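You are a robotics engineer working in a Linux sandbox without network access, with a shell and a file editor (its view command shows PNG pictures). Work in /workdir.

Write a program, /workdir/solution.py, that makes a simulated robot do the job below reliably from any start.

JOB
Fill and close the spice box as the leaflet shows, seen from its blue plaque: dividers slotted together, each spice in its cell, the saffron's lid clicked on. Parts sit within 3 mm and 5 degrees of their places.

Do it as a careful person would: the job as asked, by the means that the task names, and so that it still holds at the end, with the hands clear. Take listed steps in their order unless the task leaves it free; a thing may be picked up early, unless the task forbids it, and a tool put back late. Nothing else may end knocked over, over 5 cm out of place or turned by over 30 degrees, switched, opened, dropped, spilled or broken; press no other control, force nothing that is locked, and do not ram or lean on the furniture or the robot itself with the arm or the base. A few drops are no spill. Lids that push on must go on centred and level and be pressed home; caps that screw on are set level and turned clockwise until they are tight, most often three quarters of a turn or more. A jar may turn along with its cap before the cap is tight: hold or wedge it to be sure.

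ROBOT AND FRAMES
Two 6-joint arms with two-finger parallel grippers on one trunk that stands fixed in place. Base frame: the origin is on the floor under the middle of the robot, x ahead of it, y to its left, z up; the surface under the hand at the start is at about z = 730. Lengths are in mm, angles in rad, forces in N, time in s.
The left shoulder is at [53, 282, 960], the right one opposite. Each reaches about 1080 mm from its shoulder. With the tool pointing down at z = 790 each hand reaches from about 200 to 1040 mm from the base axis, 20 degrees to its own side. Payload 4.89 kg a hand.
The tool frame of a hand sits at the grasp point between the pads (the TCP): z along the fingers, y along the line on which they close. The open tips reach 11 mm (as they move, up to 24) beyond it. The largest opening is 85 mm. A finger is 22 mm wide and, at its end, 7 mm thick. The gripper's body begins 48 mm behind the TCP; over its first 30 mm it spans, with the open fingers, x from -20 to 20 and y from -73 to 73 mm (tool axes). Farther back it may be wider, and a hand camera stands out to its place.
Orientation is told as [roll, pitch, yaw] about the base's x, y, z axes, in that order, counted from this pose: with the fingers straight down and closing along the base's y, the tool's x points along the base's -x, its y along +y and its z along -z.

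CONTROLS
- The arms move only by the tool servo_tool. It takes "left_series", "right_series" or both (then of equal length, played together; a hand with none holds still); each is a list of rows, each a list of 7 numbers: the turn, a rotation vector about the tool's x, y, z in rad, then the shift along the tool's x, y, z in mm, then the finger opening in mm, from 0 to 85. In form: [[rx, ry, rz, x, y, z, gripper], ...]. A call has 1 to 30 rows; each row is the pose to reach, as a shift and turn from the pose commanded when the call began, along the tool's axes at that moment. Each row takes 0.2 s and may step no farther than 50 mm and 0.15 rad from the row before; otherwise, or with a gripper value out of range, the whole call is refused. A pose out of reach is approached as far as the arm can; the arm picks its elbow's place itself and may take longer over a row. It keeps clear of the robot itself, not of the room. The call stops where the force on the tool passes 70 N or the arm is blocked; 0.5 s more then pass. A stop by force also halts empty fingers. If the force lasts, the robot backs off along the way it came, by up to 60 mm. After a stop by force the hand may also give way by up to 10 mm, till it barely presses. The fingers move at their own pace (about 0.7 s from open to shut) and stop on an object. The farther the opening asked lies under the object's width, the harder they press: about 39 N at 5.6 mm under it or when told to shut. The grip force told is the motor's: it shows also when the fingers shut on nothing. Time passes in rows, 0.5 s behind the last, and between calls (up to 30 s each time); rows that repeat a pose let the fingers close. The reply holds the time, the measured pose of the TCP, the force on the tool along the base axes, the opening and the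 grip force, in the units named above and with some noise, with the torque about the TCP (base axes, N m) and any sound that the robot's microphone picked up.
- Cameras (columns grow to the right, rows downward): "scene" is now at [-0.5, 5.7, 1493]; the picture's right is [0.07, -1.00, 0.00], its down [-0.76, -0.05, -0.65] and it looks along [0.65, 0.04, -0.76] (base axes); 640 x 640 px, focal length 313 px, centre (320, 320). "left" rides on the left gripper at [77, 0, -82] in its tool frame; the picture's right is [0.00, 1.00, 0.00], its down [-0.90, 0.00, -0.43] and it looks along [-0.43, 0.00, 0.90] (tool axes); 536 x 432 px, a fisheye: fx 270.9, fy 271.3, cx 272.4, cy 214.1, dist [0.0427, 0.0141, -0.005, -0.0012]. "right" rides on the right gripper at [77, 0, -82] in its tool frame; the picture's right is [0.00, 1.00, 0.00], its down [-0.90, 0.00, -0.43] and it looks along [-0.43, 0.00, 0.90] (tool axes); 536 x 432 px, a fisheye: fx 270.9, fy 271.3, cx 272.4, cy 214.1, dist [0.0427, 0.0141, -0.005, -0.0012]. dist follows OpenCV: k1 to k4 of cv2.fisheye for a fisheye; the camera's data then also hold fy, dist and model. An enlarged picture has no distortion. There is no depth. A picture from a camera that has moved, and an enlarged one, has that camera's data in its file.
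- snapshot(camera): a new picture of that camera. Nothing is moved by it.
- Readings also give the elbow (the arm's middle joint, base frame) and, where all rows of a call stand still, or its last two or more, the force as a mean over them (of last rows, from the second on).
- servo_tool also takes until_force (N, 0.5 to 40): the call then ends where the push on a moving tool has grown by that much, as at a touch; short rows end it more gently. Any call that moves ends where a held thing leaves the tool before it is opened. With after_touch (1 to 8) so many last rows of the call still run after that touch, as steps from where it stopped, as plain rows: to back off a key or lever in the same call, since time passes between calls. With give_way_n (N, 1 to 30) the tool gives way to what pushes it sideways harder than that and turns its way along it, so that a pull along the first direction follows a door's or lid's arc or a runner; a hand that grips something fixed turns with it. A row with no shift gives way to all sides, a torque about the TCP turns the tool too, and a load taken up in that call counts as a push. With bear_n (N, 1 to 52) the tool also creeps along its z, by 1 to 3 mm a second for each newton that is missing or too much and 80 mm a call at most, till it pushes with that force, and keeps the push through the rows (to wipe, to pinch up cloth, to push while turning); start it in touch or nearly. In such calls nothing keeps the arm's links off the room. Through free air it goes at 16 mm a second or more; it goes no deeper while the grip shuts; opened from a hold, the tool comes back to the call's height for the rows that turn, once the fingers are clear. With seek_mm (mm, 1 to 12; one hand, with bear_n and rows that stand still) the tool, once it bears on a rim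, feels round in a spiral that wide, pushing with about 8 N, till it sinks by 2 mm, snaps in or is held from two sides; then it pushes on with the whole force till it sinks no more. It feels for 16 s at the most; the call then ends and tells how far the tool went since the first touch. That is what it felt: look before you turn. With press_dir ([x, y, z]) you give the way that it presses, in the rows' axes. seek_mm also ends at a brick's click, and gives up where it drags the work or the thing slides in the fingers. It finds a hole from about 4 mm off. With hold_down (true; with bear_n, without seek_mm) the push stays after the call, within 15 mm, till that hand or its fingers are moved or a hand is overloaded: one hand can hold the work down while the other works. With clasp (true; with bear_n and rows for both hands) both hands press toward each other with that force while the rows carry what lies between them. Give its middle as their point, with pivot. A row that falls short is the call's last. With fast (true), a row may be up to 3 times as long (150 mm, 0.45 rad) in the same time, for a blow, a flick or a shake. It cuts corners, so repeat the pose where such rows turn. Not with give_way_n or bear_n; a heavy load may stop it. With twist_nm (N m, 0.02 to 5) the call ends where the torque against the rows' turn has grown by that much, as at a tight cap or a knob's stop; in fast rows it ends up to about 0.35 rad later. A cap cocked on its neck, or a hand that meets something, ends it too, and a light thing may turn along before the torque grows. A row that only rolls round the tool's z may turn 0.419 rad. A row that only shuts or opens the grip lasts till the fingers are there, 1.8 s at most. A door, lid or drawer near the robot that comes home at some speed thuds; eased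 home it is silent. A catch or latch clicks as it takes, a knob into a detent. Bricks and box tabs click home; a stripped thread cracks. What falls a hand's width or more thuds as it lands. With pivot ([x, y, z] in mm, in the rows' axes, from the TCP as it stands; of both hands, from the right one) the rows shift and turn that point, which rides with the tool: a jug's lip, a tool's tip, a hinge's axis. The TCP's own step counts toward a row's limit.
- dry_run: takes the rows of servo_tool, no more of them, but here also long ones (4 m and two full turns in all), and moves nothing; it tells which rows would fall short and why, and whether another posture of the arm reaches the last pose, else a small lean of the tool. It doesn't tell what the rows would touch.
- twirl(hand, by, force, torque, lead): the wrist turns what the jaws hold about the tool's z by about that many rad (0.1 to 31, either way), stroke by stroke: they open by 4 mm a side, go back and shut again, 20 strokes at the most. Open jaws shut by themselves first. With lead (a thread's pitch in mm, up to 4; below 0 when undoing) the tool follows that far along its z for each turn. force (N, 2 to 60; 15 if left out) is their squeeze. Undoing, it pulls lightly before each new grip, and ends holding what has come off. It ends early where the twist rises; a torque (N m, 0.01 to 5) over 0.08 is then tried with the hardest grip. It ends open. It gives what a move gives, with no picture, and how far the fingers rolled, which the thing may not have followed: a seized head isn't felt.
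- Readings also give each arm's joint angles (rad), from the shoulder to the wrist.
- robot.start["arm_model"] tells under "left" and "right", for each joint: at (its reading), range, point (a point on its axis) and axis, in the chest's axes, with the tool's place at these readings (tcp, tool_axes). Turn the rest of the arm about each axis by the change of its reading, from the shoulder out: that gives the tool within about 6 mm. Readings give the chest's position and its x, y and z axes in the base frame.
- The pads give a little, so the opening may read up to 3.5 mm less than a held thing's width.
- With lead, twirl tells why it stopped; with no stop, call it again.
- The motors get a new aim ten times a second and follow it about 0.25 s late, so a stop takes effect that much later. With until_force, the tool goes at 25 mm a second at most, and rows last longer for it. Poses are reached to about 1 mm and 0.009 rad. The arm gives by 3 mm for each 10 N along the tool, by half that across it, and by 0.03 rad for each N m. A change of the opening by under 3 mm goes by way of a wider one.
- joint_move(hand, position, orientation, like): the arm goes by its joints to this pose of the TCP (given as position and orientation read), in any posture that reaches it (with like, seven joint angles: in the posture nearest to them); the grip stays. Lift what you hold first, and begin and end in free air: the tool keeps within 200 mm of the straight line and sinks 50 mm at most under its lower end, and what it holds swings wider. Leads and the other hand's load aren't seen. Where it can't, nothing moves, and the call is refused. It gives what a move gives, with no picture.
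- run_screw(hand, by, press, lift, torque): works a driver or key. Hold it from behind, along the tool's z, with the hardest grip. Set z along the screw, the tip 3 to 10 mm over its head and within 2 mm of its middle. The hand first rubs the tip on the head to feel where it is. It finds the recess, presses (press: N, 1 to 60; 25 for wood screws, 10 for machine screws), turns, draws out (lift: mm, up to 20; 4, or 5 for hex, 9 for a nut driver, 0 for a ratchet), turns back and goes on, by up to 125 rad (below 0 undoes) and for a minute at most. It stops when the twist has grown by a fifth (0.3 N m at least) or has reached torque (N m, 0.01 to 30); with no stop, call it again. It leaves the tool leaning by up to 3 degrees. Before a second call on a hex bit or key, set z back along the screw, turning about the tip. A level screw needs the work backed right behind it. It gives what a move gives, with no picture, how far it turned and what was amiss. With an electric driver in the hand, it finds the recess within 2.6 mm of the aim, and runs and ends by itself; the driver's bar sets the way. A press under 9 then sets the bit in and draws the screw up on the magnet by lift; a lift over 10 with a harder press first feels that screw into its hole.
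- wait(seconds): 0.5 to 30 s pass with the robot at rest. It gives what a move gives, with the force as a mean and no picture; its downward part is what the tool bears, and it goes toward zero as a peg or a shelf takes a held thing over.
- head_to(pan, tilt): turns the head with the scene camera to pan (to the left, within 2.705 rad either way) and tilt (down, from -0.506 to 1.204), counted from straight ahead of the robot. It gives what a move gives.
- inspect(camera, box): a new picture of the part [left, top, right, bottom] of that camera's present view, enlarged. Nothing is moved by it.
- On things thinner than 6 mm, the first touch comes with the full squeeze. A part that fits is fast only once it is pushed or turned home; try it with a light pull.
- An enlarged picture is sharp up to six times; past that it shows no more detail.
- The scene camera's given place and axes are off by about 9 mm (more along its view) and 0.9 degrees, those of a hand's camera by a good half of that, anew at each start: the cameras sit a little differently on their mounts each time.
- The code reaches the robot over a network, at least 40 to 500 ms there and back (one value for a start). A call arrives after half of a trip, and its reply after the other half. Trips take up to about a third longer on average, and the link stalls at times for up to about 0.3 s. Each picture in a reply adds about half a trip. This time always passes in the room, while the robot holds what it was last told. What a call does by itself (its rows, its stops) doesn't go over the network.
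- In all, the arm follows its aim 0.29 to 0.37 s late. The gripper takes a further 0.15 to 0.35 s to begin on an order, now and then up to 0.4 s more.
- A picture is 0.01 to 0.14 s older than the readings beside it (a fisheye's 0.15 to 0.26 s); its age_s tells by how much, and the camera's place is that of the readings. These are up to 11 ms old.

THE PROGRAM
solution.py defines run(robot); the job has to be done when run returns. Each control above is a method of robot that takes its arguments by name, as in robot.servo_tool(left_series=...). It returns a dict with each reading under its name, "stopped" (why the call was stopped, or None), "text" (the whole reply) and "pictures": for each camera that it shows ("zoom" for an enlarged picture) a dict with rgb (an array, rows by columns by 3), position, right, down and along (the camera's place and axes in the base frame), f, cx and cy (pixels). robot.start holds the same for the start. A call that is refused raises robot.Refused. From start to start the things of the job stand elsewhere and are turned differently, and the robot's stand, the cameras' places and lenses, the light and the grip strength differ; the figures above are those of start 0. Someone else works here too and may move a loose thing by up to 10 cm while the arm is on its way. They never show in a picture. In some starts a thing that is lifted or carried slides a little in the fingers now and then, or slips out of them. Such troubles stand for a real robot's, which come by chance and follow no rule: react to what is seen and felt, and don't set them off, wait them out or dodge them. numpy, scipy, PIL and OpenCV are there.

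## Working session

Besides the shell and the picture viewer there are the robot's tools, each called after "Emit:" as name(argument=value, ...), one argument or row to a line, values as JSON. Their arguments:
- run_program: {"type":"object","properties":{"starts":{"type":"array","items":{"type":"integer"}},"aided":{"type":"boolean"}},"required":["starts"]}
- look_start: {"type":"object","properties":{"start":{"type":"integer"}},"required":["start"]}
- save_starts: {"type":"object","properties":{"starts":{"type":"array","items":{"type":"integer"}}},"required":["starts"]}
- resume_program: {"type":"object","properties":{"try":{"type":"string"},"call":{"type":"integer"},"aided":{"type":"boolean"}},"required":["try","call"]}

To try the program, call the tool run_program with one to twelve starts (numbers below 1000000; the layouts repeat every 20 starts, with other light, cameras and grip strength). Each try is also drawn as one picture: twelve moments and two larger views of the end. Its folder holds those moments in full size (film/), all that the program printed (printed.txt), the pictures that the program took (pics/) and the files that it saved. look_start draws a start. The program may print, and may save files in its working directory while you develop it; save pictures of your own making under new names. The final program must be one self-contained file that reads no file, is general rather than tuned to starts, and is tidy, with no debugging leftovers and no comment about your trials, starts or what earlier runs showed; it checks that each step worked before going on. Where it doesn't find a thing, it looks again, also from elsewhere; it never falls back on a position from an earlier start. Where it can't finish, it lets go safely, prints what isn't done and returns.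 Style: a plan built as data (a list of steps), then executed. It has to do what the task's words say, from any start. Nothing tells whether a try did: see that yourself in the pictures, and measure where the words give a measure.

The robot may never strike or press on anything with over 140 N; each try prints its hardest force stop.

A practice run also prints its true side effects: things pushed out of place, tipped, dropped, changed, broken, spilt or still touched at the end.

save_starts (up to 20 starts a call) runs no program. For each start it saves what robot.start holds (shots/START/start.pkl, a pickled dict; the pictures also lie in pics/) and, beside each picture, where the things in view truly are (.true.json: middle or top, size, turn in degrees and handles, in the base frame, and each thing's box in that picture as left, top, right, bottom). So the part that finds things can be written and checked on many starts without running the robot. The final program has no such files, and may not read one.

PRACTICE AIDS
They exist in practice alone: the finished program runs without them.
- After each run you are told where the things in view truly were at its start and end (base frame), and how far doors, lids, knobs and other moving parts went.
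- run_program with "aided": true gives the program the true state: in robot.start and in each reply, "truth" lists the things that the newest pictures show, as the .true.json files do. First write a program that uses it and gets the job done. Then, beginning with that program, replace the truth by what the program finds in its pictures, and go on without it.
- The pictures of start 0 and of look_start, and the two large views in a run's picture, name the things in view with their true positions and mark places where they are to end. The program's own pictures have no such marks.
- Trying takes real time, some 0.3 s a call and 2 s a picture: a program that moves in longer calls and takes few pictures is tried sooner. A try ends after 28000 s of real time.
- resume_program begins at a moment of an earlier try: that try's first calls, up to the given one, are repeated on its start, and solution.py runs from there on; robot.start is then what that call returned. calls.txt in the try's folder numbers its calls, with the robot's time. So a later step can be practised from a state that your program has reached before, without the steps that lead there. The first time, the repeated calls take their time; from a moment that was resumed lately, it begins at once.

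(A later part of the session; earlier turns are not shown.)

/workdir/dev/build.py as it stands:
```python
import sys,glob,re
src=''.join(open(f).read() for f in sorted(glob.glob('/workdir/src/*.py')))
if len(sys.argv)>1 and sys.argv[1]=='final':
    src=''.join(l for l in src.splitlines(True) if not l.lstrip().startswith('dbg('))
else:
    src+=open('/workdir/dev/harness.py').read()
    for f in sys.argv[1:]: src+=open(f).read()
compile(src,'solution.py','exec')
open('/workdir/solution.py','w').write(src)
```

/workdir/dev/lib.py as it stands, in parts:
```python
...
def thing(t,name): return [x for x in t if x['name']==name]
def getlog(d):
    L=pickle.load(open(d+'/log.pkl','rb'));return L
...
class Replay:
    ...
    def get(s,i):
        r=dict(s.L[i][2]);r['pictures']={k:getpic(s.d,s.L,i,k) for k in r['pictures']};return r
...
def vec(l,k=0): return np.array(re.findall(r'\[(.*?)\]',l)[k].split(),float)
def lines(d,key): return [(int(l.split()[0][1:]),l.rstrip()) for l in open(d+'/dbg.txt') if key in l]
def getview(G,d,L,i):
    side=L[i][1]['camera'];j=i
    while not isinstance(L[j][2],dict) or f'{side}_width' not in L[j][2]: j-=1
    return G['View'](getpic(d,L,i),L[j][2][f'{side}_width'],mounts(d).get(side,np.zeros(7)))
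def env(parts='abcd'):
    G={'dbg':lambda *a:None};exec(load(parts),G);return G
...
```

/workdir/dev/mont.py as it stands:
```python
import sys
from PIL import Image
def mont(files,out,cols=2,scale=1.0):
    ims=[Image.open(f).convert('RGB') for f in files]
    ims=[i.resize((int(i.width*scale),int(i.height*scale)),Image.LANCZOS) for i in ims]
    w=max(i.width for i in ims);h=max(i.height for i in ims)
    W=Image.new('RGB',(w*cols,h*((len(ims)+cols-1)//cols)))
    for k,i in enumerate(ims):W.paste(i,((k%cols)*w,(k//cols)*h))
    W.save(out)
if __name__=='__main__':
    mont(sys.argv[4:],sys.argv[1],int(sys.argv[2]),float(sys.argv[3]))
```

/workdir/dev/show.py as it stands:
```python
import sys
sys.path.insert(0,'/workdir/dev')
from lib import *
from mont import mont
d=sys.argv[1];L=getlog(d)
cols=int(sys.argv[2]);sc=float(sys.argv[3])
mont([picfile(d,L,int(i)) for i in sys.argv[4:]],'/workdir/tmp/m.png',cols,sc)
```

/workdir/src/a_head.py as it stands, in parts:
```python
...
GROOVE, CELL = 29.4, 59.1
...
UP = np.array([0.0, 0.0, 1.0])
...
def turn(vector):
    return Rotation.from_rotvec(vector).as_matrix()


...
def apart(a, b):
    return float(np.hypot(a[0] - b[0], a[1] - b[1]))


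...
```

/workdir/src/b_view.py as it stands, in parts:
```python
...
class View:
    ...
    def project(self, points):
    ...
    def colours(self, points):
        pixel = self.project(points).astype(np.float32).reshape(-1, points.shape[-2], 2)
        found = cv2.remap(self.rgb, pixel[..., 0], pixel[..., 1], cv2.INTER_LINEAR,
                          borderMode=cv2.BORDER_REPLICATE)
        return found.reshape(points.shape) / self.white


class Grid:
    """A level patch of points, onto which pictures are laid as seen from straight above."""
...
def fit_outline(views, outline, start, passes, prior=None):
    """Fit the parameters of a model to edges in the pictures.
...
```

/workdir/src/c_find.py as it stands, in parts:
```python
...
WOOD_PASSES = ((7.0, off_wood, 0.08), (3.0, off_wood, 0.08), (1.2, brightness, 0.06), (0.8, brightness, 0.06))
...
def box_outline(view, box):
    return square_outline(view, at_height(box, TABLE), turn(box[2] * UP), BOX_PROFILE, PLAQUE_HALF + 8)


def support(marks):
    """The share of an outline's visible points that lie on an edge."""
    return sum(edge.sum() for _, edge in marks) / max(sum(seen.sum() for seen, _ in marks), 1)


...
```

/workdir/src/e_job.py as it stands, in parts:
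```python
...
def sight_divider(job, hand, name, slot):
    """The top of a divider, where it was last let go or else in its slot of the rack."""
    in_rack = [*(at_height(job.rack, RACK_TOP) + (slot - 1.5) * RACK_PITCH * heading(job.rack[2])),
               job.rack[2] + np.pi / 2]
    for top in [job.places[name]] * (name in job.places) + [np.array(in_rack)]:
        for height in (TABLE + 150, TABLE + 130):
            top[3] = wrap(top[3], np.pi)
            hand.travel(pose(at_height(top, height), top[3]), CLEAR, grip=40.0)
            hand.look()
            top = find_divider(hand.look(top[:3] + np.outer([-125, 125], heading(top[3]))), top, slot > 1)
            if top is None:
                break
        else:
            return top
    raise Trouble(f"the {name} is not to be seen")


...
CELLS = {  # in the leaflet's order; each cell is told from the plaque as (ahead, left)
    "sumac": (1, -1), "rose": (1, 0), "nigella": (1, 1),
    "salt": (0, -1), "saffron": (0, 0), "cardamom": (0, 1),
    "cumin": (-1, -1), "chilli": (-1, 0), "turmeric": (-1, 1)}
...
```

Emit:
run_program(
  starts=[33,34,35,36],
  aided=true,
)

```text
start 33: the program ran to its end; ended at 81 s after 40 calls; force stops 0; side effects: none; picture: runs/013_start33/film.png
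truly, at the start (base frame, mm): spice box middle [733.0, 181.0, 748.0], turned -97.0 degrees; dark divider middle [653.0, 446.0, 750.0], turned -55.0 degrees; dark divider middle [678.0, 464.0, 750.0], turned -55.0 degrees; pale divider middle [702.0, 481.0, 750.0], turned -55.0 degrees; pale divider middle [727.0, 499.0, 750.0], turned -55.0 degrees; turmeric cup middle [807.0, -133.0, 753.0], turned -61.0 degrees; chilli cup middle [666.0, -152.0, 753.0], turned -98.0 degrees; cumin cup middle [675.0, -21.0, 753.0], turned -92.0 degrees; cardamom cup middle [508.0, 79.0, 753.0], turned -149.0 degrees; saffron cup middle [485.0, -205.0, 753.0], turned 15.0 degrees; salt cup middle [530.0, 198.0, 753.0], turned 25.0 degrees; nigella cup middle [600.0, -7.0, 753.0], turned -107.0 degrees; rose petal cup middle [417.0, 96.0, 753.0], turned 16.0 degrees; sumac cup middle [565.0, -102.0, 753.0], turned 33.0 degrees; spice box lid middle [909.0, 424.0, 761.0], turned -93.0 degrees; saffron cup lid middle [841.0, -11.0, 736.0], turned 33.0 degrees
truly, at the end (base frame, mm): spice box middle [733.0, 181.0, 748.0], turned -97.0 degrees; dark divider middle [653.0, 446.0, 750.0], turned -55.0 degrees; dark divider middle [678.0, 464.0, 750.0], turned -55.0 degrees; pale divider middle [702.0, 481.0, 750.0], turned -55.0 degrees; pale divider middle [727.0, 499.0, 750.0], turned -55.0 degrees; turmeric cup middle [807.0, -133.0, 753.0], turned -61.0 degrees; chilli cup middle [666.0, -152.0, 753.0], turned -98.0 degrees; cumin cup middle [675.0, -21.0, 753.0], turned -92.0 degrees; cardamom cup middle [508.0, 79.0, 753.0], turned -149.0 degrees; saffron cup middle [485.0, -205.0, 753.0], turned 15.0 degrees; salt cup middle [530.0, 198.0, 753.0], turned 25.0 degrees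; nigella cup middle [600.0, -7.0, 753.0], turned -107.0 degrees; rose petal cup middle [417.0, 96.0, 753.0], turned 16.0 degrees; sumac cup middle [565.0, -102.0, 753.0], turned 33.0 degrees; spice box lid middle [909.0, 424.0, 761.0], turned -93.0 degrees; saffron cup lid middle [841.0, -11.0, 736.0], turned 33.0 degrees
CRASH KeyError('divider 1')

start 34: the program ran to its end; ended at 101 s after 42 calls; force stops 0; side effects: none; picture: runs/013_start34/film.png
truly, at the start (base frame, mm): spice box middle [657.0, -8.0, 748.0], turned -87.0 degrees; dark divider middle [604.0, 207.0, 750.0], turned -86.0 degrees; dark divider middle [634.0, 209.0, 750.0], turned -86.0 degrees; pale divider middle [664.0, 211.0, 750.0], turned -86.0 degrees; pale divider middle [694.0, 213.0, 750.0], turned -86.0 degrees; turmeric cup middle [695.0, -432.0, 753.0], turned -44.0 degrees; chilli cup middle [544.0, -381.0, 753.0], turned 1.0 degrees; cumin cup middle [752.0, -259.0, 753.0], turned -18.0 degrees; cardamom cup middle [503.0, -122.0, 753.0], turned 99.0 degrees; saffron cup middle [795.0, -370.0, 753.0], turned -168.0 degrees; salt cup middle [469.0, 3.0, 753.0], turned -3.0 degrees; nigella cup middle [487.0, -211.0, 753.0], turned -147.0 degrees; rose petal cup middle [677.0, -175.0, 753.0], turned 141.0 degrees; sumac cup middle [631.0, -340.0, 753.0], turned -69.0 degrees; spice box lid middle [840.0, 226.0, 761.0], turned -98.0 degrees; saffron cup lid middle [812.0, -43.0, 736.0], turned 7.0 degrees
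truly, at the end (base frame, mm): spice box middle [657.0, -8.0, 748.0], turned -87.0 degrees; dark divider middle [604.0, 207.0, 750.0], turned -86.0 degrees; dark divider middle [634.0, 209.0, 750.0], turned -86.0 degrees; pale divider middle [664.0, 211.0, 750.0], turned -86.0 degrees; pale divider middle [694.0, 213.0, 750.0], turned -86.0 degrees; turmeric cup middle [695.0, -432.0, 753.0], turned -44.0 degrees; chilli cup middle [544.0, -381.0, 753.0], turned 1.0 degrees; cumin cup middle [752.0, -259.0, 753.0], turned -18.0 degrees; cardamom cup middle [503.0, -122.0, 753.0], turned 99.0 degrees; saffron cup middle [795.0, -370.0, 753.0], turned -168.0 degrees; salt cup middle [469.0, 3.0, 753.0], turned -3.0 degrees; nigella cup middle [487.0, -211.0, 753.0], turned -147.0 degrees; rose petal cup middle [677.0, -175.0, 753.0], turned 141.0 degrees; sumac cup middle [631.0, -340.0, 753.0], turned -69.0 degrees; spice box lid middle [840.0, 226.0, 761.0], turned -98.0 degrees; saffron cup lid middle [812.0, -43.0, 736.0], turned 7.0 degrees
CRASH KeyError('divider 1')

start 35: the program ran to its end; ended at 92 s after 42 calls; force stops 0; side effects: none; picture: runs/013_start35/film.png
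truly, at the start (base frame, mm): spice box middle [556.0, 87.0, 748.0], turned 98.0 degrees; dark divider middle [539.0, 345.0, 750.0], turned -95.0 degrees; dark divider middle [569.0, 343.0, 750.0], turned -95.0 degrees; pale divider middle [598.0, 340.0, 750.0], turned -95.0 degrees; pale divider middle [628.0, 338.0, 750.0], turned -95.0 degrees; turmeric cup middle [561.0, -163.0, 753.0], turned -135.0 degrees; chilli cup middle [874.0, -341.0, 753.0], turned -177.0 degrees; cumin cup middle [729.0, 9.0, 753.0], turned 86.0 degrees; cardamom cup middle [696.0, -119.0, 753.0], turned -6.0 degrees; saffron cup middle [610.0, -344.0, 753.0], turned -133.0 degrees; salt cup middle [694.0, -200.0, 753.0], turned 67.0 degrees; nigella cup middle [790.0, -259.0, 753.0], turned -75.0 degrees; rose petal cup middle [736.0, 90.0, 753.0], turned -140.0 degrees; sumac cup middle [796.0, -11.0, 753.0], turned 4.0 degrees; spice box lid middle [837.0, 327.0, 761.0], turned 109.0 degrees; saffron cup lid middle [825.0, 115.0, 736.0], turned 5.0 degrees
truly, at the end (base frame, mm): spice box middle [556.0, 87.0, 748.0], turned 98.0 degrees; dark divider middle [539.0, 345.0, 750.0], turned -95.0 degrees; dark divider middle [569.0, 343.0, 750.0], turned -95.0 degrees; pale divider middle [598.0, 340.0, 750.0], turned -95.0 degrees; pale divider middle [628.0, 338.0, 750.0], turned -95.0 degrees; turmeric cup middle [561.0, -163.0, 753.0], turned -135.0 degrees; chilli cup middle [874.0, -341.0, 753.0], turned -177.0 degrees; cumin cup middle [729.0, 9.0, 753.0], turned 86.0 degrees; cardamom cup middle [696.0, -119.0, 753.0], turned -6.0 degrees; saffron cup middle [610.0, -344.0, 753.0], turned -133.0 degrees; salt cup middle [694.0, -200.0, 753.0], turned 67.0 degrees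; nigella cup middle [790.0, -259.0, 753.0], turned -75.0 degrees; rose petal cup middle [736.0, 90.0, 753.0], turned -140.0 degrees; sumac cup middle [796.0, -11.0, 753.0], turned 4.0 degrees; spice box lid middle [837.0, 327.0, 761.0], turned 109.0 degrees; saffron cup lid middle [825.0, 115.0, 736.0], turned 5.0 degrees
CRASH KeyError('divider 1')

start 36: the program ran to its end; ended at 88 s after 43 calls; force stops 0; side effects: none; picture: runs/013_start36/film.png
truly, at the start (base frame, mm): spice box middle [719.0, 70.0, 748.0], turned -90.0 degrees; dark divider middle [607.0, 305.0, 750.0], turned -79.0 degrees; dark divider middle [636.0, 310.0, 750.0], turned -79.0 degrees; pale divider middle [665.0, 316.0, 750.0], turned -79.0 degrees; pale divider middle [695.0, 321.0, 750.0], turned -79.0 degrees; turmeric cup middle [591.0, -211.0, 753.0], turned 180.0 degrees; chilli cup middle [443.0, -241.0, 753.0], turned 125.0 degrees; cumin cup middle [819.0, -196.0, 753.0], turned 25.0 degrees; cardamom cup middle [711.0, -195.0, 753.0], turned 5.0 degrees; saffron cup middle [743.0, -295.0, 753.0], turned 168.0 degrees; salt cup middle [649.0, -91.0, 753.0], turned -116.0 degrees; nigella cup middle [551.0, 49.0, 753.0], turned 58.0 degrees; rose petal cup middle [872.0, 156.0, 753.0], turned 179.0 degrees; sumac cup middle [499.0, -47.0, 753.0], turned -111.0 degrees; spice box lid middle [908.0, 336.0, 761.0], turned 124.0 degrees; saffron cup lid middle [811.0, -114.0, 736.0], turned 97.0 degrees
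truly, at the end (base frame, mm): spice box middle [719.0, 70.0, 748.0], turned -90.0 degrees; dark divider middle [607.0, 305.0, 750.0], turned -79.0 degrees; dark divider middle [636.0, 310.0, 750.0], turned -79.0 degrees; pale divider middle [665.0, 316.0, 750.0], turned -79.0 degrees; pale divider middle [695.0, 321.0, 750.0], turned -79.0 degrees; turmeric cup middle [591.0, -211.0, 753.0], turned 180.0 degrees; chilli cup middle [443.0, -241.0, 753.0], turned 125.0 degrees; cumin cup middle [819.0, -196.0, 753.0], turned 25.0 degrees; cardamom cup middle [711.0, -195.0, 753.0], turned 5.0 degrees; saffron cup middle [743.0, -295.0, 753.0], turned 168.0 degrees; salt cup middle [649.0, -91.0, 753.0], turned -116.0 degrees; nigella cup middle [551.0, 49.0, 753.0], turned 58.0 degrees; rose petal cup middle [872.0, 156.0, 753.0], turned 179.0 degrees; sumac cup middle [499.0, -47.0, 753.0], turned -111.0 degrees; spice box lid middle [908.0, 336.0, 761.0], turned 124.0 degrees; saffron cup lid middle [811.0, -114.0, 736.0], turned 97.0 degrees
CRASH KeyError('divider 1')
```

```bash
cd /workdir && python3 - <<'E'
p='src/e_job.py';s=open(p).read()
s=s.replace("    for top in [job.places[name]] * (name in job.places) + [np.array(in_rack)]:\n","    for top in ([job.places[name]] if name in job.places else []) + [np.array(in_rack)]:\n")
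open(p,'w').write(s)
E
python3 dev/build.py; grep -hE "calibrate|survey|find_square" runs/013_*/dbg.txt | cut -c1-170
```

```text
#5    find_square False [733.00 177.00 760.70] 0.92
#18    find_square None [725.00 178.00 760.70] 0.97
#18 calibrate right [732.44 180.84 -0.114 5.61 0.573 10.16 -0.0143 -0.0041 0.0034 -2.015] (1.00, 1.00, 1.00, 0.88, 1.00, 1.00)
#34    find_square None [733.44 175.84 760.70] 0.94
#34 calibrate left [733.05 180.37 -0.119 4.35 -0.298 12.71 0.0022 0.0026 -0.0093 -0.471] (1.00, 1.00, 1.00, 1.00, 1.00, 1.00)
#40    find_square True [910.00 426.00 760.70] 0.94
#40 survey [692.00 466.00 0.628] [910.00 426.00 768.80 1.518]
#5    find_square False [658.00 -6.00 760.70] 0.83
#20    find_square None [659.00 -11.00 760.70] 0.83
#20 calibrate right [657.07 -8.69 0.0446 -0.508 1.212 -6.05 0.0029 0.0055 0.0027 -1.490] (1.00, 0.93, 0.93, 0.97, 0.99, 0.98)
#36    find_square None [658.07 -7.69 760.70] 0.76
#36 calibrate left [657.62 -8.20 0.0456 -1.865 1.729 -8.12 -0.0007 0.0020 0.0138 -0.953] (0.98, 0.93, 0.96, 0.95, 0.97, 0.90)
#42    find_square True [841.00 225.00 760.70] 0.95
#42 survey [650.00 222.00 0.105] [841.00 225.00 768.80 1.414]
#5    find_square False [556.00 90.00 760.70] 0.94
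#20    find_square None [563.00 94.00 760.70] 0.97
#20 calibrate right [556.47 87.66 -3.005 -4.06 -2.315 3.658 0.0137 -0.0070 -0.0012 -1.602] (1.00, 1.00, 1.00, 1.00, 1.00, 0.99)
#36    find_square None [557.47 91.66 760.70] 0.92
#36 calibrate left [555.76 87.32 -3.007 -5.55 -1.807 13.39 0.0057 0.0050 0.0055 -0.346] (1.00, 1.00, 1.00, 1.00, 1.00, 1.00)
#42    find_square True [838.00 327.00 760.70] 0.95
#42 survey [586.00 340.00 -0.105] [838.00 327.00 768.80 0.314]
#6    find_square False [721.00 72.00 760.70] 0.95
#21    find_square None [719.00 64.00 760.70] 0.96
#21 calibrate right [718.06 69.88 -0.0040 2.972 2.677 -2.078 0.0094 0.0096 0.0044 -2.252] (1.00, 1.00, 0.98, 0.93, 0.94, 0.97)
#37    find_square None [719.06 73.88 760.70] 0.98
#37 calibrate left [718.88 69.12 0.0023 -2.727 3.341 1.778 0.0061 -0.0004 0.0023 0.350] (0.64, 0.98, 0.99, 0.96, 1.00, 0.93)
#43    find_square True [910.00 336.00 760.70] 0.94
#43 survey [652.00 312.00 0.209] [910.00 336.00 768.80 0.576]
```

Emit:
run_program(
  starts=[33],
  aided=true,
)

```text
start 33: the program ran to its end; ended at 882 s after 456 calls; force stops 0; side effects: none; picture: runs/014_start33/film.png
truly, at the start (base frame, mm): spice box middle [733.0, 181.0, 748.0], turned -97.0 degrees; dark divider middle [653.0, 446.0, 750.0], turned -55.0 degrees; dark divider middle [678.0, 464.0, 750.0], turned -55.0 degrees; pale divider middle [702.0, 481.0, 750.0], turned -55.0 degrees; pale divider middle [727.0, 499.0, 750.0], turned -55.0 degrees; turmeric cup middle [807.0, -133.0, 753.0], turned -61.0 degrees; chilli cup middle [666.0, -152.0, 753.0], turned -98.0 degrees; cumin cup middle [675.0, -21.0, 753.0], turned -92.0 degrees; cardamom cup middle [508.0, 79.0, 753.0], turned -149.0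 degrees; saffron cup middle [485.0, -205.0, 753.0], turned 15.0 degrees; salt cup middle [530.0, 198.0, 753.0], turned 25.0 degrees; nigella cup middle [600.0, -7.0, 753.0], turned -107.0 degrees; rose petal cup middle [417.0, 96.0, 753.0], turned 16.0 degrees; sumac cup middle [565.0, -102.0, 753.0], turned 33.0 degrees; spice box lid middle [909.0, 424.0, 761.0], turned -93.0 degrees; saffron cup lid middle [841.0, -11.0, 736.0], turned 33.0 degrees
truly, at the end (base frame, mm): spice box middle [733.0, 182.0, 748.0], turned -97.0 degrees; dark divider middle [763.0, 178.0, 752.0], turned 83.0 degrees; dark divider middle [704.0, 185.0, 752.0], turned 83.0 degrees; pale divider middle [736.0, 211.0, 752.0], turned -7.0 degrees; pale divider middle [730.0, 152.0, 752.0], turned -7.0 degrees; turmeric cup middle [685.0, 247.0, 760.0], turned -23.0 degrees; chilli cup middle [677.0, 188.0, 760.0], turned -59.0 degrees; cumin cup middle [671.0, 130.0, 760.0], turned -55.0 degrees; cardamom cup middle [741.0, 240.0, 760.0], turned -111.0 degrees; saffron cup middle [733.0, 181.0, 760.0], turned 53.0 degrees; salt cup middle [726.0, 123.0, 760.0], turned 64.0 degrees; nigella cup middle [800.0, 233.0, 760.0], turned -69.0 degrees; rose petal cup middle [792.0, 175.0, 760.0], turned 54.0 degrees; sumac cup middle [786.0, 117.0, 760.0], turned 111.0 degrees; spice box lid middle [733.0, 181.0, 791.0], turned -97.0 degrees; saffron cup lid middle [733.0, 181.0, 780.0], turned 72.0 degrees
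put the sumac in its cell: the sumac in its cell is not to be seen
The box is filled and closed.
```

View /workdir/runs/014_start33/film.png

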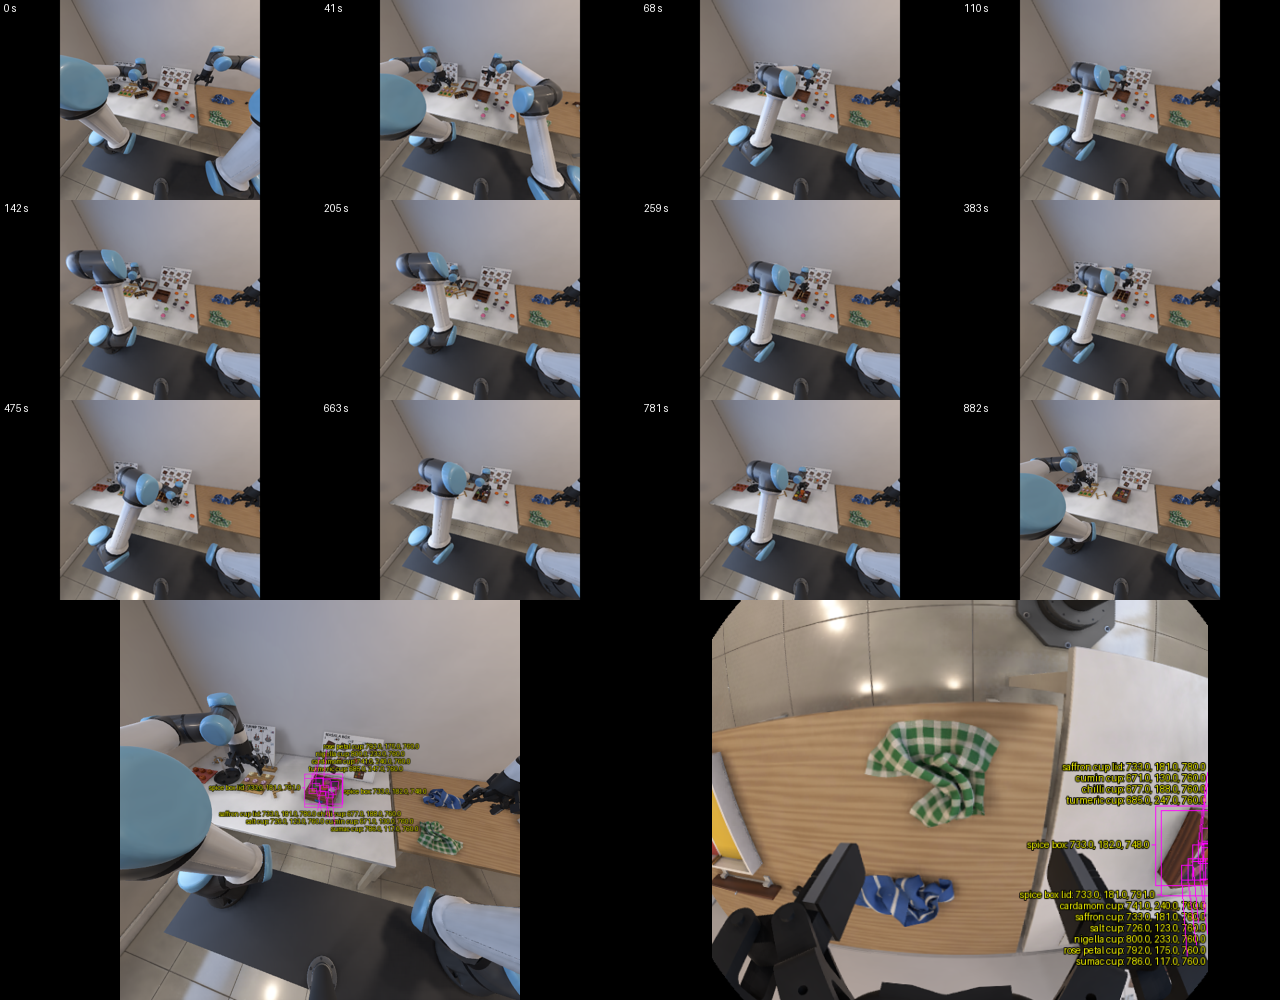

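```bash
cd /workdir; grep -E "CHECK|TROUBLE|noted|pick |   lid|snap" runs/014_start33/dbg.txt | cut -c1-150; grep -B12 -m1 TROUBLE runs/014_start33/dbg.txt | cut -c1-170
```

```text
#64 CHECK divider 0.61
#90 CHECK divider 0.90
#116 CHECK divider 0.79
#141 CHECK divider 0.63
#165 noted turmeric [804.79 -133.85 776.00 0.0000]
#165 noted chilli [664.08 -152.11 776.00 0.0000]
#165 noted cumin [673.32 -21.67 776.00 0.0000]
#165 noted cardamom [506.50 78.32 776.00 0.0000]
#165 noted saffron [483.18 -205.31 776.00 0.0000]
#165 noted salt [529.05 197.74 776.00 0.0000]
#165 noted nigella [598.52 -7.83 776.00 0.0000]
#165 noted rose [416.09 95.93 776.00 0.0000]
#165 noted sumac [563.27 -102.83 776.00 0.0000]
#165 noted cap [840.68 -11.77 736.55 0.0000]
#168 pick sumac [564.28 -103.05 776.00] left 0.00 0.67 0.00
#188 TROUBLE the sumac in its cell is not to be seen
#192 pick sumac [784.52 116.86 783.00] left 0.00 0.67 0.00
#211 CHECK cup [-0.167 -0.873 0.0000]
#213 pick rose [416.25 95.52 776.00] left 0.00 0.67 0.00
#233 CHECK cup [1.159 0.632 0.0000]
#235 pick nigella [599.38 -8.09 776.00] left 0.00 0.67 0.00
#254 CHECK cup [1.017 -1.406 0.0000]
#256 pick salt [529.02 197.59 776.00] left 0.00 0.67 0.00
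#274 CHECK cup [0.344 0.432 0.0000]
#276 pick saffron [484.21 -205.62 776.00] left 0.00 0.67 0.00
#296 CHECK cup [0.521 0.407 0.0000]
#298 pick cardamom [506.90 77.80 776.00] left 0.00 0.67 0.00
#318 CHECK cup [1.071 -0.0066 0.0000]
#320 pick cumin [674.10 -21.94 776.00] left 0.00 0.67 0.00
#340 CHECK cup [1.014 0.106 0.0000]
#342 pick chilli [665.21 -152.17 776.00] left 0.00 0.67 0.00
#361 CHECK cup [0.695 -0.392 0.0000]
#365 pick turmeric [806.08 -133.43 776.00] right 0.00 0.67 -0.10
#383 CHECK cup [0.244 0.724 0.0000]
#387 pick cap [841.44 -12.20 736.55] left 0.00 0.67 0.00
#407    play left 9 {'until_force': 12} stopped in row 9  touch [733.15 181.14 795.82 0.684 -0.0070 0.0030] [0.600 0.200 1.300] 53.60 (heard: snap)
#416 CHECK cap 1.05 True
#421 CHECK cell sumac [-0.387 1.549 0.0000]
#421 CHECK cell rose [0.827 0.483 0.0000]
#421 CHECK cell nigella None
#421 CHECK cell salt [-0.696 0.869 0.0000]
#421 CHECK cell cap [-0.592 -1.126 0.0000]
#421 CHECK cell cardamom [1.126 0.266 0.0000]
#421 CHECK cell cumin [4.09 1.466 0.0000]
#421 CHECK cell chilli [2.243 -0.503 0.0000]
#421 CHECK cell turmeric [3.039 -0.452 0.0000]
#428    lid [-1.811 -3.163 -0.236 0.0026 0.0022 0.0085] 0.99
#438    lid [0.0162 -0.286 -0.115 0.0032 -0.0014 0.0009] 0.92
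#454    lid [-0.107 -0.664 -0.946 0.0017 0.0031 0.0012] 1.00
#454 CHECK lid -0.22 [-0.107 -0.664 -0.946 0.0012]
#178    square [732.40 181.91 -0.114] 0.80 26
#179    play left 5 {} None [785.16 115.85 846.14 0.668 0.0030 -0.0050] [0.500 0.100 0.0000] 47.30 
#180    play left 3 {} None [783.96 116.15 847.14 0.675 0.0000 0.0020] [-0.600 1.000 -1.200] 47.30 
#181    play left 15 {'until_force': 3} None [784.16 116.75 832.54 0.675 0.0000 0.0020] [-0.100 0.100 -0.400] 47.30 
#182    play left 19 {'until_force': 4} None [784.36 117.35 796.74 0.675 0.0000 0.0020] [-0.300 0.0000 -0.900] 47.30 
#183    play left 13 {'until_force': 4} stopped in row 10 touch [783.66 117.05 790.74 0.675 0.0000 0.0000] [-0.100 -0.300 0.600] 47.30 
#183 depth 0.09 off [-0.635 0.632 0.0910 0.0042 -0.0020 0.0020]
#184    play left 5 {} None [783.66 117.05 790.74 0.675 0.0000 0.0020] [0.0000 -0.100 -0.100] 58.70 
#185    play left 5 {} None [782.96 116.65 860.54 0.675 0.0000 0.0000] [-0.200 -0.200 -0.900] 58.70 
#186    play left 5 {} None [782.96 116.55 860.54 0.675 0.0000 0.0000] [0.500 0.100 0.100] 84.50 
#187    square [732.62 181.65 -0.115] 1.00 56
#188    disc [782.90 116.46 783.00 24.25] (0.54)
#188 TROUBLE the sumac in its cell is not to be seen
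```

```bash
cd /workdir && python3 dev/show.py runs/014_start33 2 1.3 188 421
```

```text
(no output)
```

View /workdir/tmp/m.png

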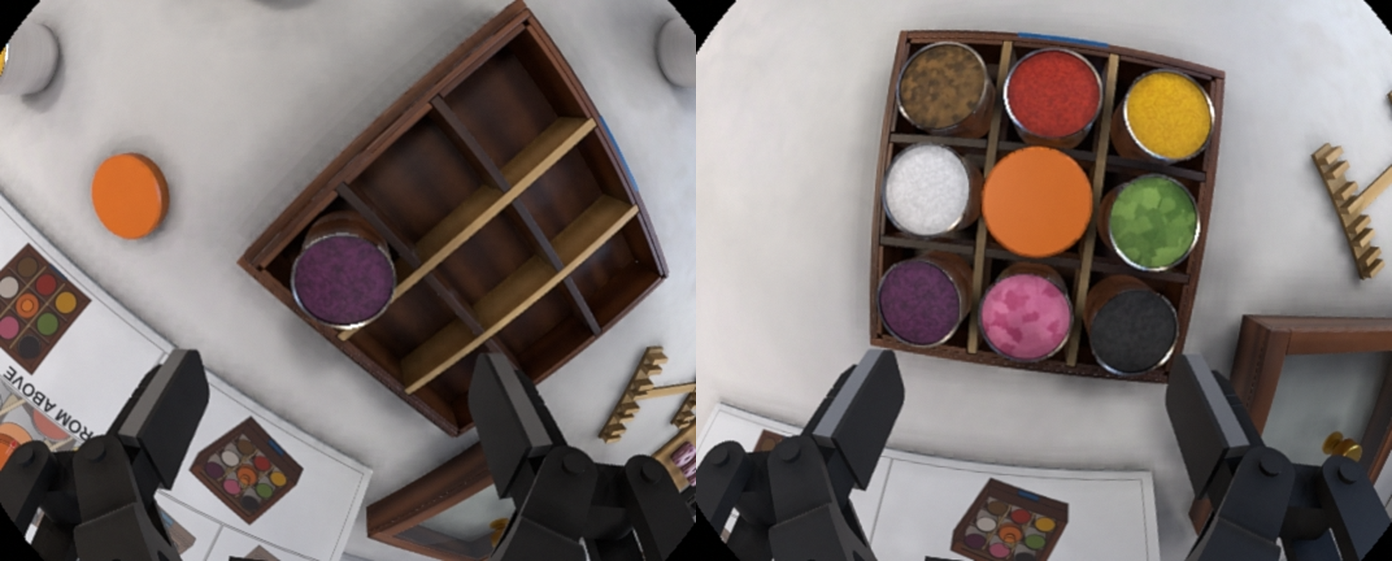

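```bash
cd /workdir && cat > dev/t_trace.py <<'E'
import sys;sys.path.insert(0,'dev')
from lib import *
G=env('abcde');globals().update(G)
d=sys.argv[1];L=getlog(d);prev={}
for i,(n,kw,r) in enumerate(L):
    if not isinstance(r,dict) or not r.get('truth'): continue
    T=r['truth'];b=thing(T,'spice box')
    if not b: continue
    b=b[0];A=turn(np.radians(b['yaw']+90)*UP);out=[]
    if prev.get('box')!=(b['centre'],b['yaw']): out.append(f"box {b['centre']} {b['yaw']}");prev['box']=(b['centre'],b['yaw'])
    for name,c in CELLS.items():
        t=[t for t in T if t['name'].startswith(name) and t['name'].endswith('cup')]
        if not t or apart(t[0]['centre'],b['centre'])>100 or t[0]['centre'][2]>765: continue
        e=((np.array(t[0]['centre'])-b['centre'])@A)[:2]-np.array(c)*CELL
        if name not in prev or np.abs(prev[name]-e).max()>0.9: out.append(f"{name} {np.round(e,1)} tilt {t[0]['tilt']}");prev[name]=e
    if out: print(i,*out)
E
python3 dev/t_trace.py runs/014_start33; grep -A14 "pick cumin" runs/014_start33/dbg.txt | tail -1;  awk '/pick cumin/,/pick chilli/' runs/014_start33/dbg.txt | cut -c1-150 | tail -18
```

```text
0 box [733.0, 181.0, 748.0] -97.0
81 box [733.0, 182.0, 748.0] -97.0
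183 sumac [-0.7  1.8] tilt 0
198 sumac [-0.6  0.8] tilt 0
206 sumac [1.4 1. ] tilt 0
228 rose [0.3 0.2] tilt 0
249 nigella [ 2.2 -0.2] tilt 0
250 nigella [ 1.2 -0.3] tilt 0
268 salt [ 0.4 -1.3] tilt 0
269 salt [0.1 0.7] tilt 0
291 saffron [0. 0.] tilt 0
312 cardamom [ 0.9 -0.6] tilt 0
335 cumin [ 3.9 -0.1] tilt 0
356 chilli [ 2.8 -0.9] tilt 0
377 turmeric [ 2.5 -0.6] tilt 0
378 turmeric [ 3.5 -0.4] tilt 0
406 saffron [-0.9 -1.1] tilt 0
415 salt [ 0.2 -0.3] tilt 0 saffron [ 0.1 -1. ] tilt 0
#333    play left 15 {'until_force': 3} None [669.27 129.77 833.32 0.665 -0.0090 -0.0020] [0.500 -0.300 -0.700] 48.40 
#329    square [735.26 181.56 -0.116] 0.68 21
#330    play left 5 {} None [669.17 130.37 847.32 0.674 -0.0020 0.0020] [-0.500 0.0000 -1.300] 48.40 
#331    play left 3 {} None [670.67 129.67 846.92 0.674 -0.0020 0.0020] [-0.200 -0.600 -0.300] 48.40 
#332    play left 3 {} None [670.67 129.67 846.62 0.665 -0.0090 -0.0020] [-0.300 -0.200 -0.400] 48.40 
#333    play left 15 {'until_force': 3} None [669.27 129.77 833.32 0.665 -0.0090 -0.0020] [0.500 -0.300 -0.700] 48.40 
#334    play left 19 {'until_force': 4} None [669.97 128.97 797.32 0.665 -0.0090 -0.0020] [-0.100 0.700 -0.400] 48.40 
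#335    play left 13 {'until_force': 4} stopped in row 10 touch [669.97 129.37 791.22 0.665 -0.0090 -0.0020] [-0.200 -0.500 0.100] 48.40 
#335 depth 0.07 off [0.0980 -0.490 0.0746 -0.0070 -0.0050 -0.0020]
#336    play left 5 {} None [669.97 129.47 791.32 0.665 -0.0090 -0.0020] [-1.100 0.0000 -0.300] 59.70 
#337    play left 5 {} None [668.87 129.07 860.02 0.665 -0.0110 -0.0020] [-0.400 0.0000 1.100] 59.70 
#338    play left 5 {} None [668.87 129.97 859.62 0.665 -0.0090 -0.0020] [-0.200 0.0000 0.600] 85.00 
#339    square [735.33 181.54 -0.115] 0.60 21
#340    disc [670.83 129.75 783.00 25.12] (0.67)
#340 CHECK cup [1.014 0.106 0.0000]
#340 STEP put the chilli in its cell 0
#341    play left 13 {} None [681.61 -150.51 937.77 0.0060 -0.0020 0.0020] [0.900 -0.400 0.0000] 85.00 
#342    disc [665.21 -152.17 776.00 23.91] (0.92)
#342 pick chilli [665.21 -152.17 776.00] left 0.00 0.67 0.00
```

```bash
cd /workdir && cat > dev/t_boxfit.py <<'E'
import sys;sys.path.insert(0,'dev')
from lib import *
G=env('abcde');globals().update(G)
from mont import mont
d=sys.argv[1];L=getlog(d);F=[]
for i in map(int,sys.argv[2:]):
    v=getview(G,d,L,i);b=thing(L[i][2]['truth'],'spice box')[0];t=np.array([*b['centre'][:2],np.radians(b['yaw']+90)])
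    p,m=fit_outline([v],box_outline,t,WOOD_PASSES);print(i,p-t,support(m))
    im=cv2.resize(v.picture['rgb'],None,fx=2,fy=2,interpolation=cv2.INTER_CUBIC)[...,::-1].copy()
    for q,s,e in zip(v.project(box_outline(v,p)[0]),*m[0]): cv2.circle(im,tuple(np.int32(q*2+1)),1,(0,255,0) if e else (0,0,255) if s else (255,0,0),-1)
    F.append(f'tmp/b{i}.png');cv2.imwrite(F[-1],im[:560])
mont(F,'tmp/m.png',1,1.0)
E
python3 dev/t_boxfit.py runs/014_start33 329 339; grep "square" runs/014_start33/dbg.txt | cut -c1-60 | tr '\n' ';'
```

```text
329 [ 2.26 -0.44  0.01] 0.6777777777777778
339 [ 2.33 -0.45  0.01] 0.5981308411214953
#5    find_square False [733.00 177.00 760.70] 0.93;#18    find_square None [725.00 178.00 760.70] 0.98;#34    find_square None [733.65 175.63 760.70] 0.93;#40    find_square True [910.00 426.00 760.70] 0.94;#53    square [733.22 180.49 -0.117] 0.98 34;#77    square [733.71 180.64 -0.116] 0.98 34;#103    square [733.76 180.85 -0.118] 1.00 22;#130    square [732.75 180.96 -0.115] 0.99 21;#178    square [732.40 181.91 -0.114] 0.80 26;#187    square [732.62 181.65 -0.115] 1.00 56;#201    square [732.35 181.36 -0.113] 0.80 27;#210    square [732.87 181.95 -0.116] 0.99 56;#224    square [732.43 180.82 -0.114] 0.80 28;#232    square [732.89 180.88 -0.116] 1.00 47;#244    square [732.85 180.76 -0.114] 0.84 39;#253    square [732.63 180.73 -0.115] 1.00 47;#265    square [732.76 181.65 -0.114] 0.79 29;#273    square [732.83 181.56 -0.114] 0.78 40;#287    square [732.67 180.95 -0.113] 0.73 27;#295    square [733.05 180.95 -0.113] 0.82 38;#307    square [733.16 181.18 -0.112] 0.69 23;#317    square [732.90 180.49 -0.116] 0.70 31;#329    square [735.26 181.56 -0.116] 0.68 21;#339    square [735.33 181.54 -0.115] 0.60 21;#351    square [735.01 180.79 -0.115] 0.70 23;#360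    square [734.80 180.68 -0.115] 0.73 22;#374    square [735.32 180.91 -0.116] 0.57 21;#382    square [735.18 181.24 -0.117] 0.81 21;#398    square [732.53 180.97 -0.113] 0.72 27;#420    square [732.69 180.66 -0.115] 0.98 56;#424    square [732.70 180.66 -0.115] 0.98 56;
```

View /workdir/tmp/m.png

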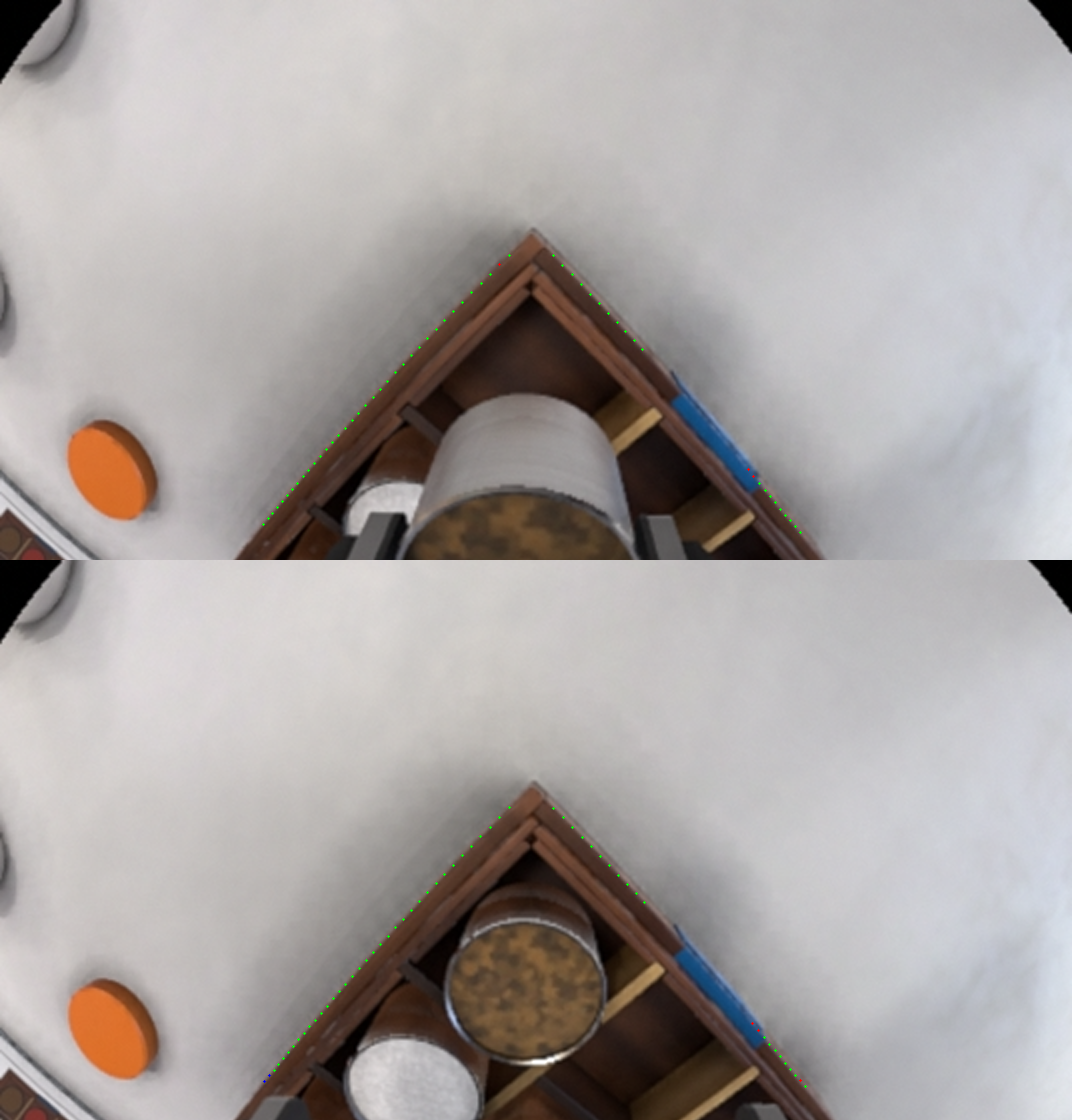

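```bash
cd /workdir && cat > dev/t_rim.py <<'E'
import sys;sys.path.insert(0,'dev')
from lib import *
G=env('abcde');globals().update(G)
from mont import mont
F=[]
for d in ('runs/012_start24','runs/012_start29'):
    L=getlog(d);i0=lines(d,'STEP fit_cap')[0][0]
    i=[i for i in range(i0,len(L)) if L[i][0]=='inspect'][0]
    v=getview(G,d,L,i);t=thing(L[i][2]['truth'],'saffron cup')[0]
    g=Grid(t['centre'],32,783,0.16);F.append(f'tmp/r{len(F)}.png');cv2.imwrite(F[-1],np.clip(v.colours(g.points)*v.white,0,255)[...,::-1]);print(v.picture['f'],v.rgb.shape)
d='runs/014_start33';L=getlog(d)
for i,l in lines(d,'pick ')[:8]:
    j=[k for k in range(i+1,len(L)) if L[k][0]=='snapshot'][0];v=getview(G,d,L,j);p=vec(l)
    if p[2]>780: continue
    g=Grid(p,32,776,0.16);F.append(f'tmp/r{len(F)}.png');cv2.imwrite(F[-1],np.clip(v.colours(g.points)*v.white,0,255)[...,::-1])
mont(F[:8],'tmp/m.png',4,0.85)
E
python3 dev/t_rim.py
```

```text
715.4 (536, 536, 3)[ WARN:0@1.368] global loadsave.cpp:1063 imwrite_ Unsupported depth image for selected encoder is fallbacked to CV_8U.
Traceback (most recent call last):
  File "/workdir/dev/t_rim.py", line 8, in <module>
    i=[i for i in range(i0,len(L)) if L[i][0]=='inspect'][0]
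      ~~~~~~~~~~~~~~~~~~~~~~~~~~~~~~~~~~~~~~~~~~~~~~~~~~~^^^
IndexError: list index out of range
```

View /workdir/tmp/m.png

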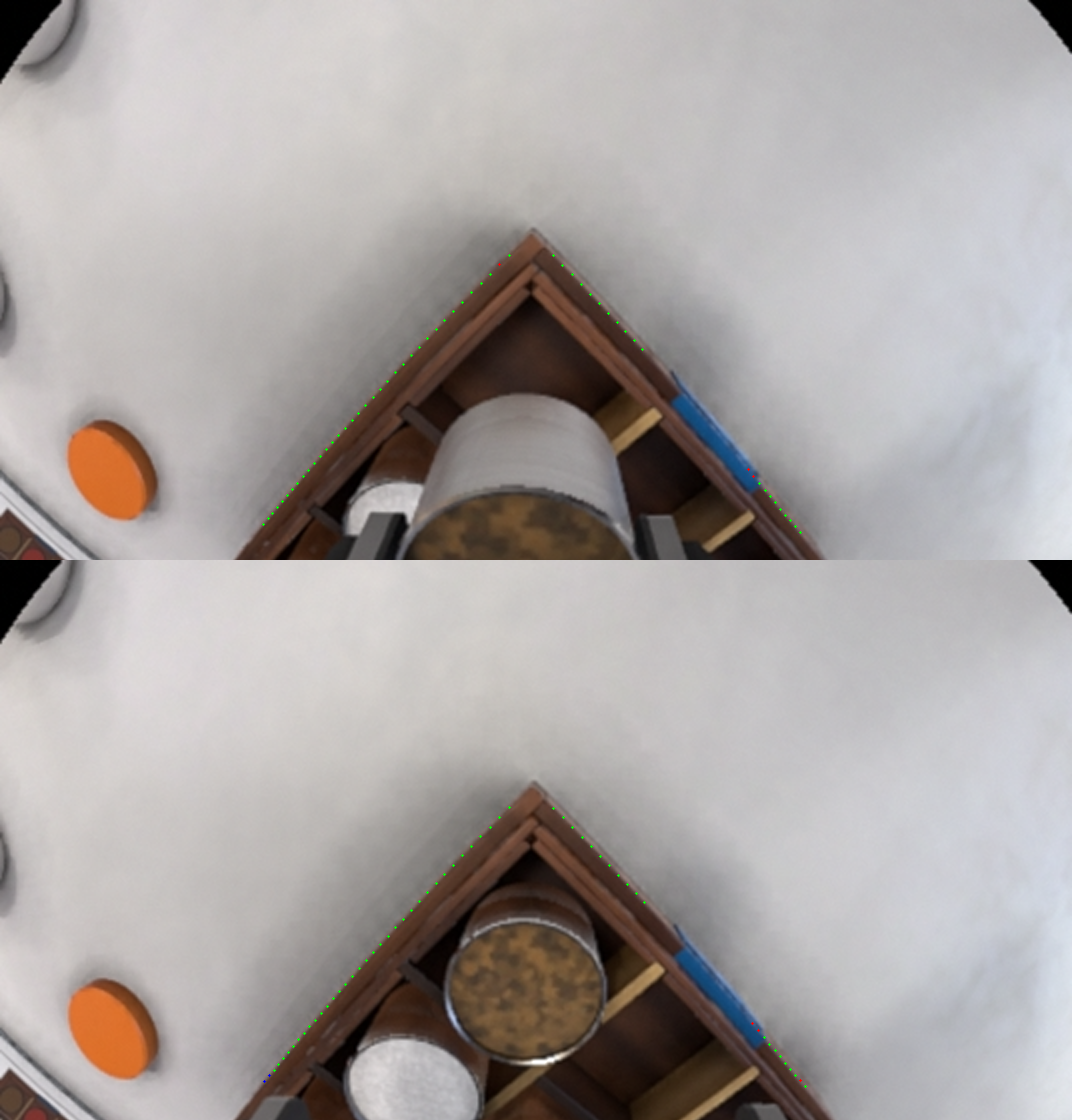

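```bash
cd /workdir && sed -i "s/for d in ('runs\/012_start24','runs\/012_start29'):/for d in ('runs\/012_start24',):/" dev/t_rim.py && python3 dev/t_rim.py 2>/dev/null && echo ok
```

```text
715.4 (536, 536, 3)
ok
```

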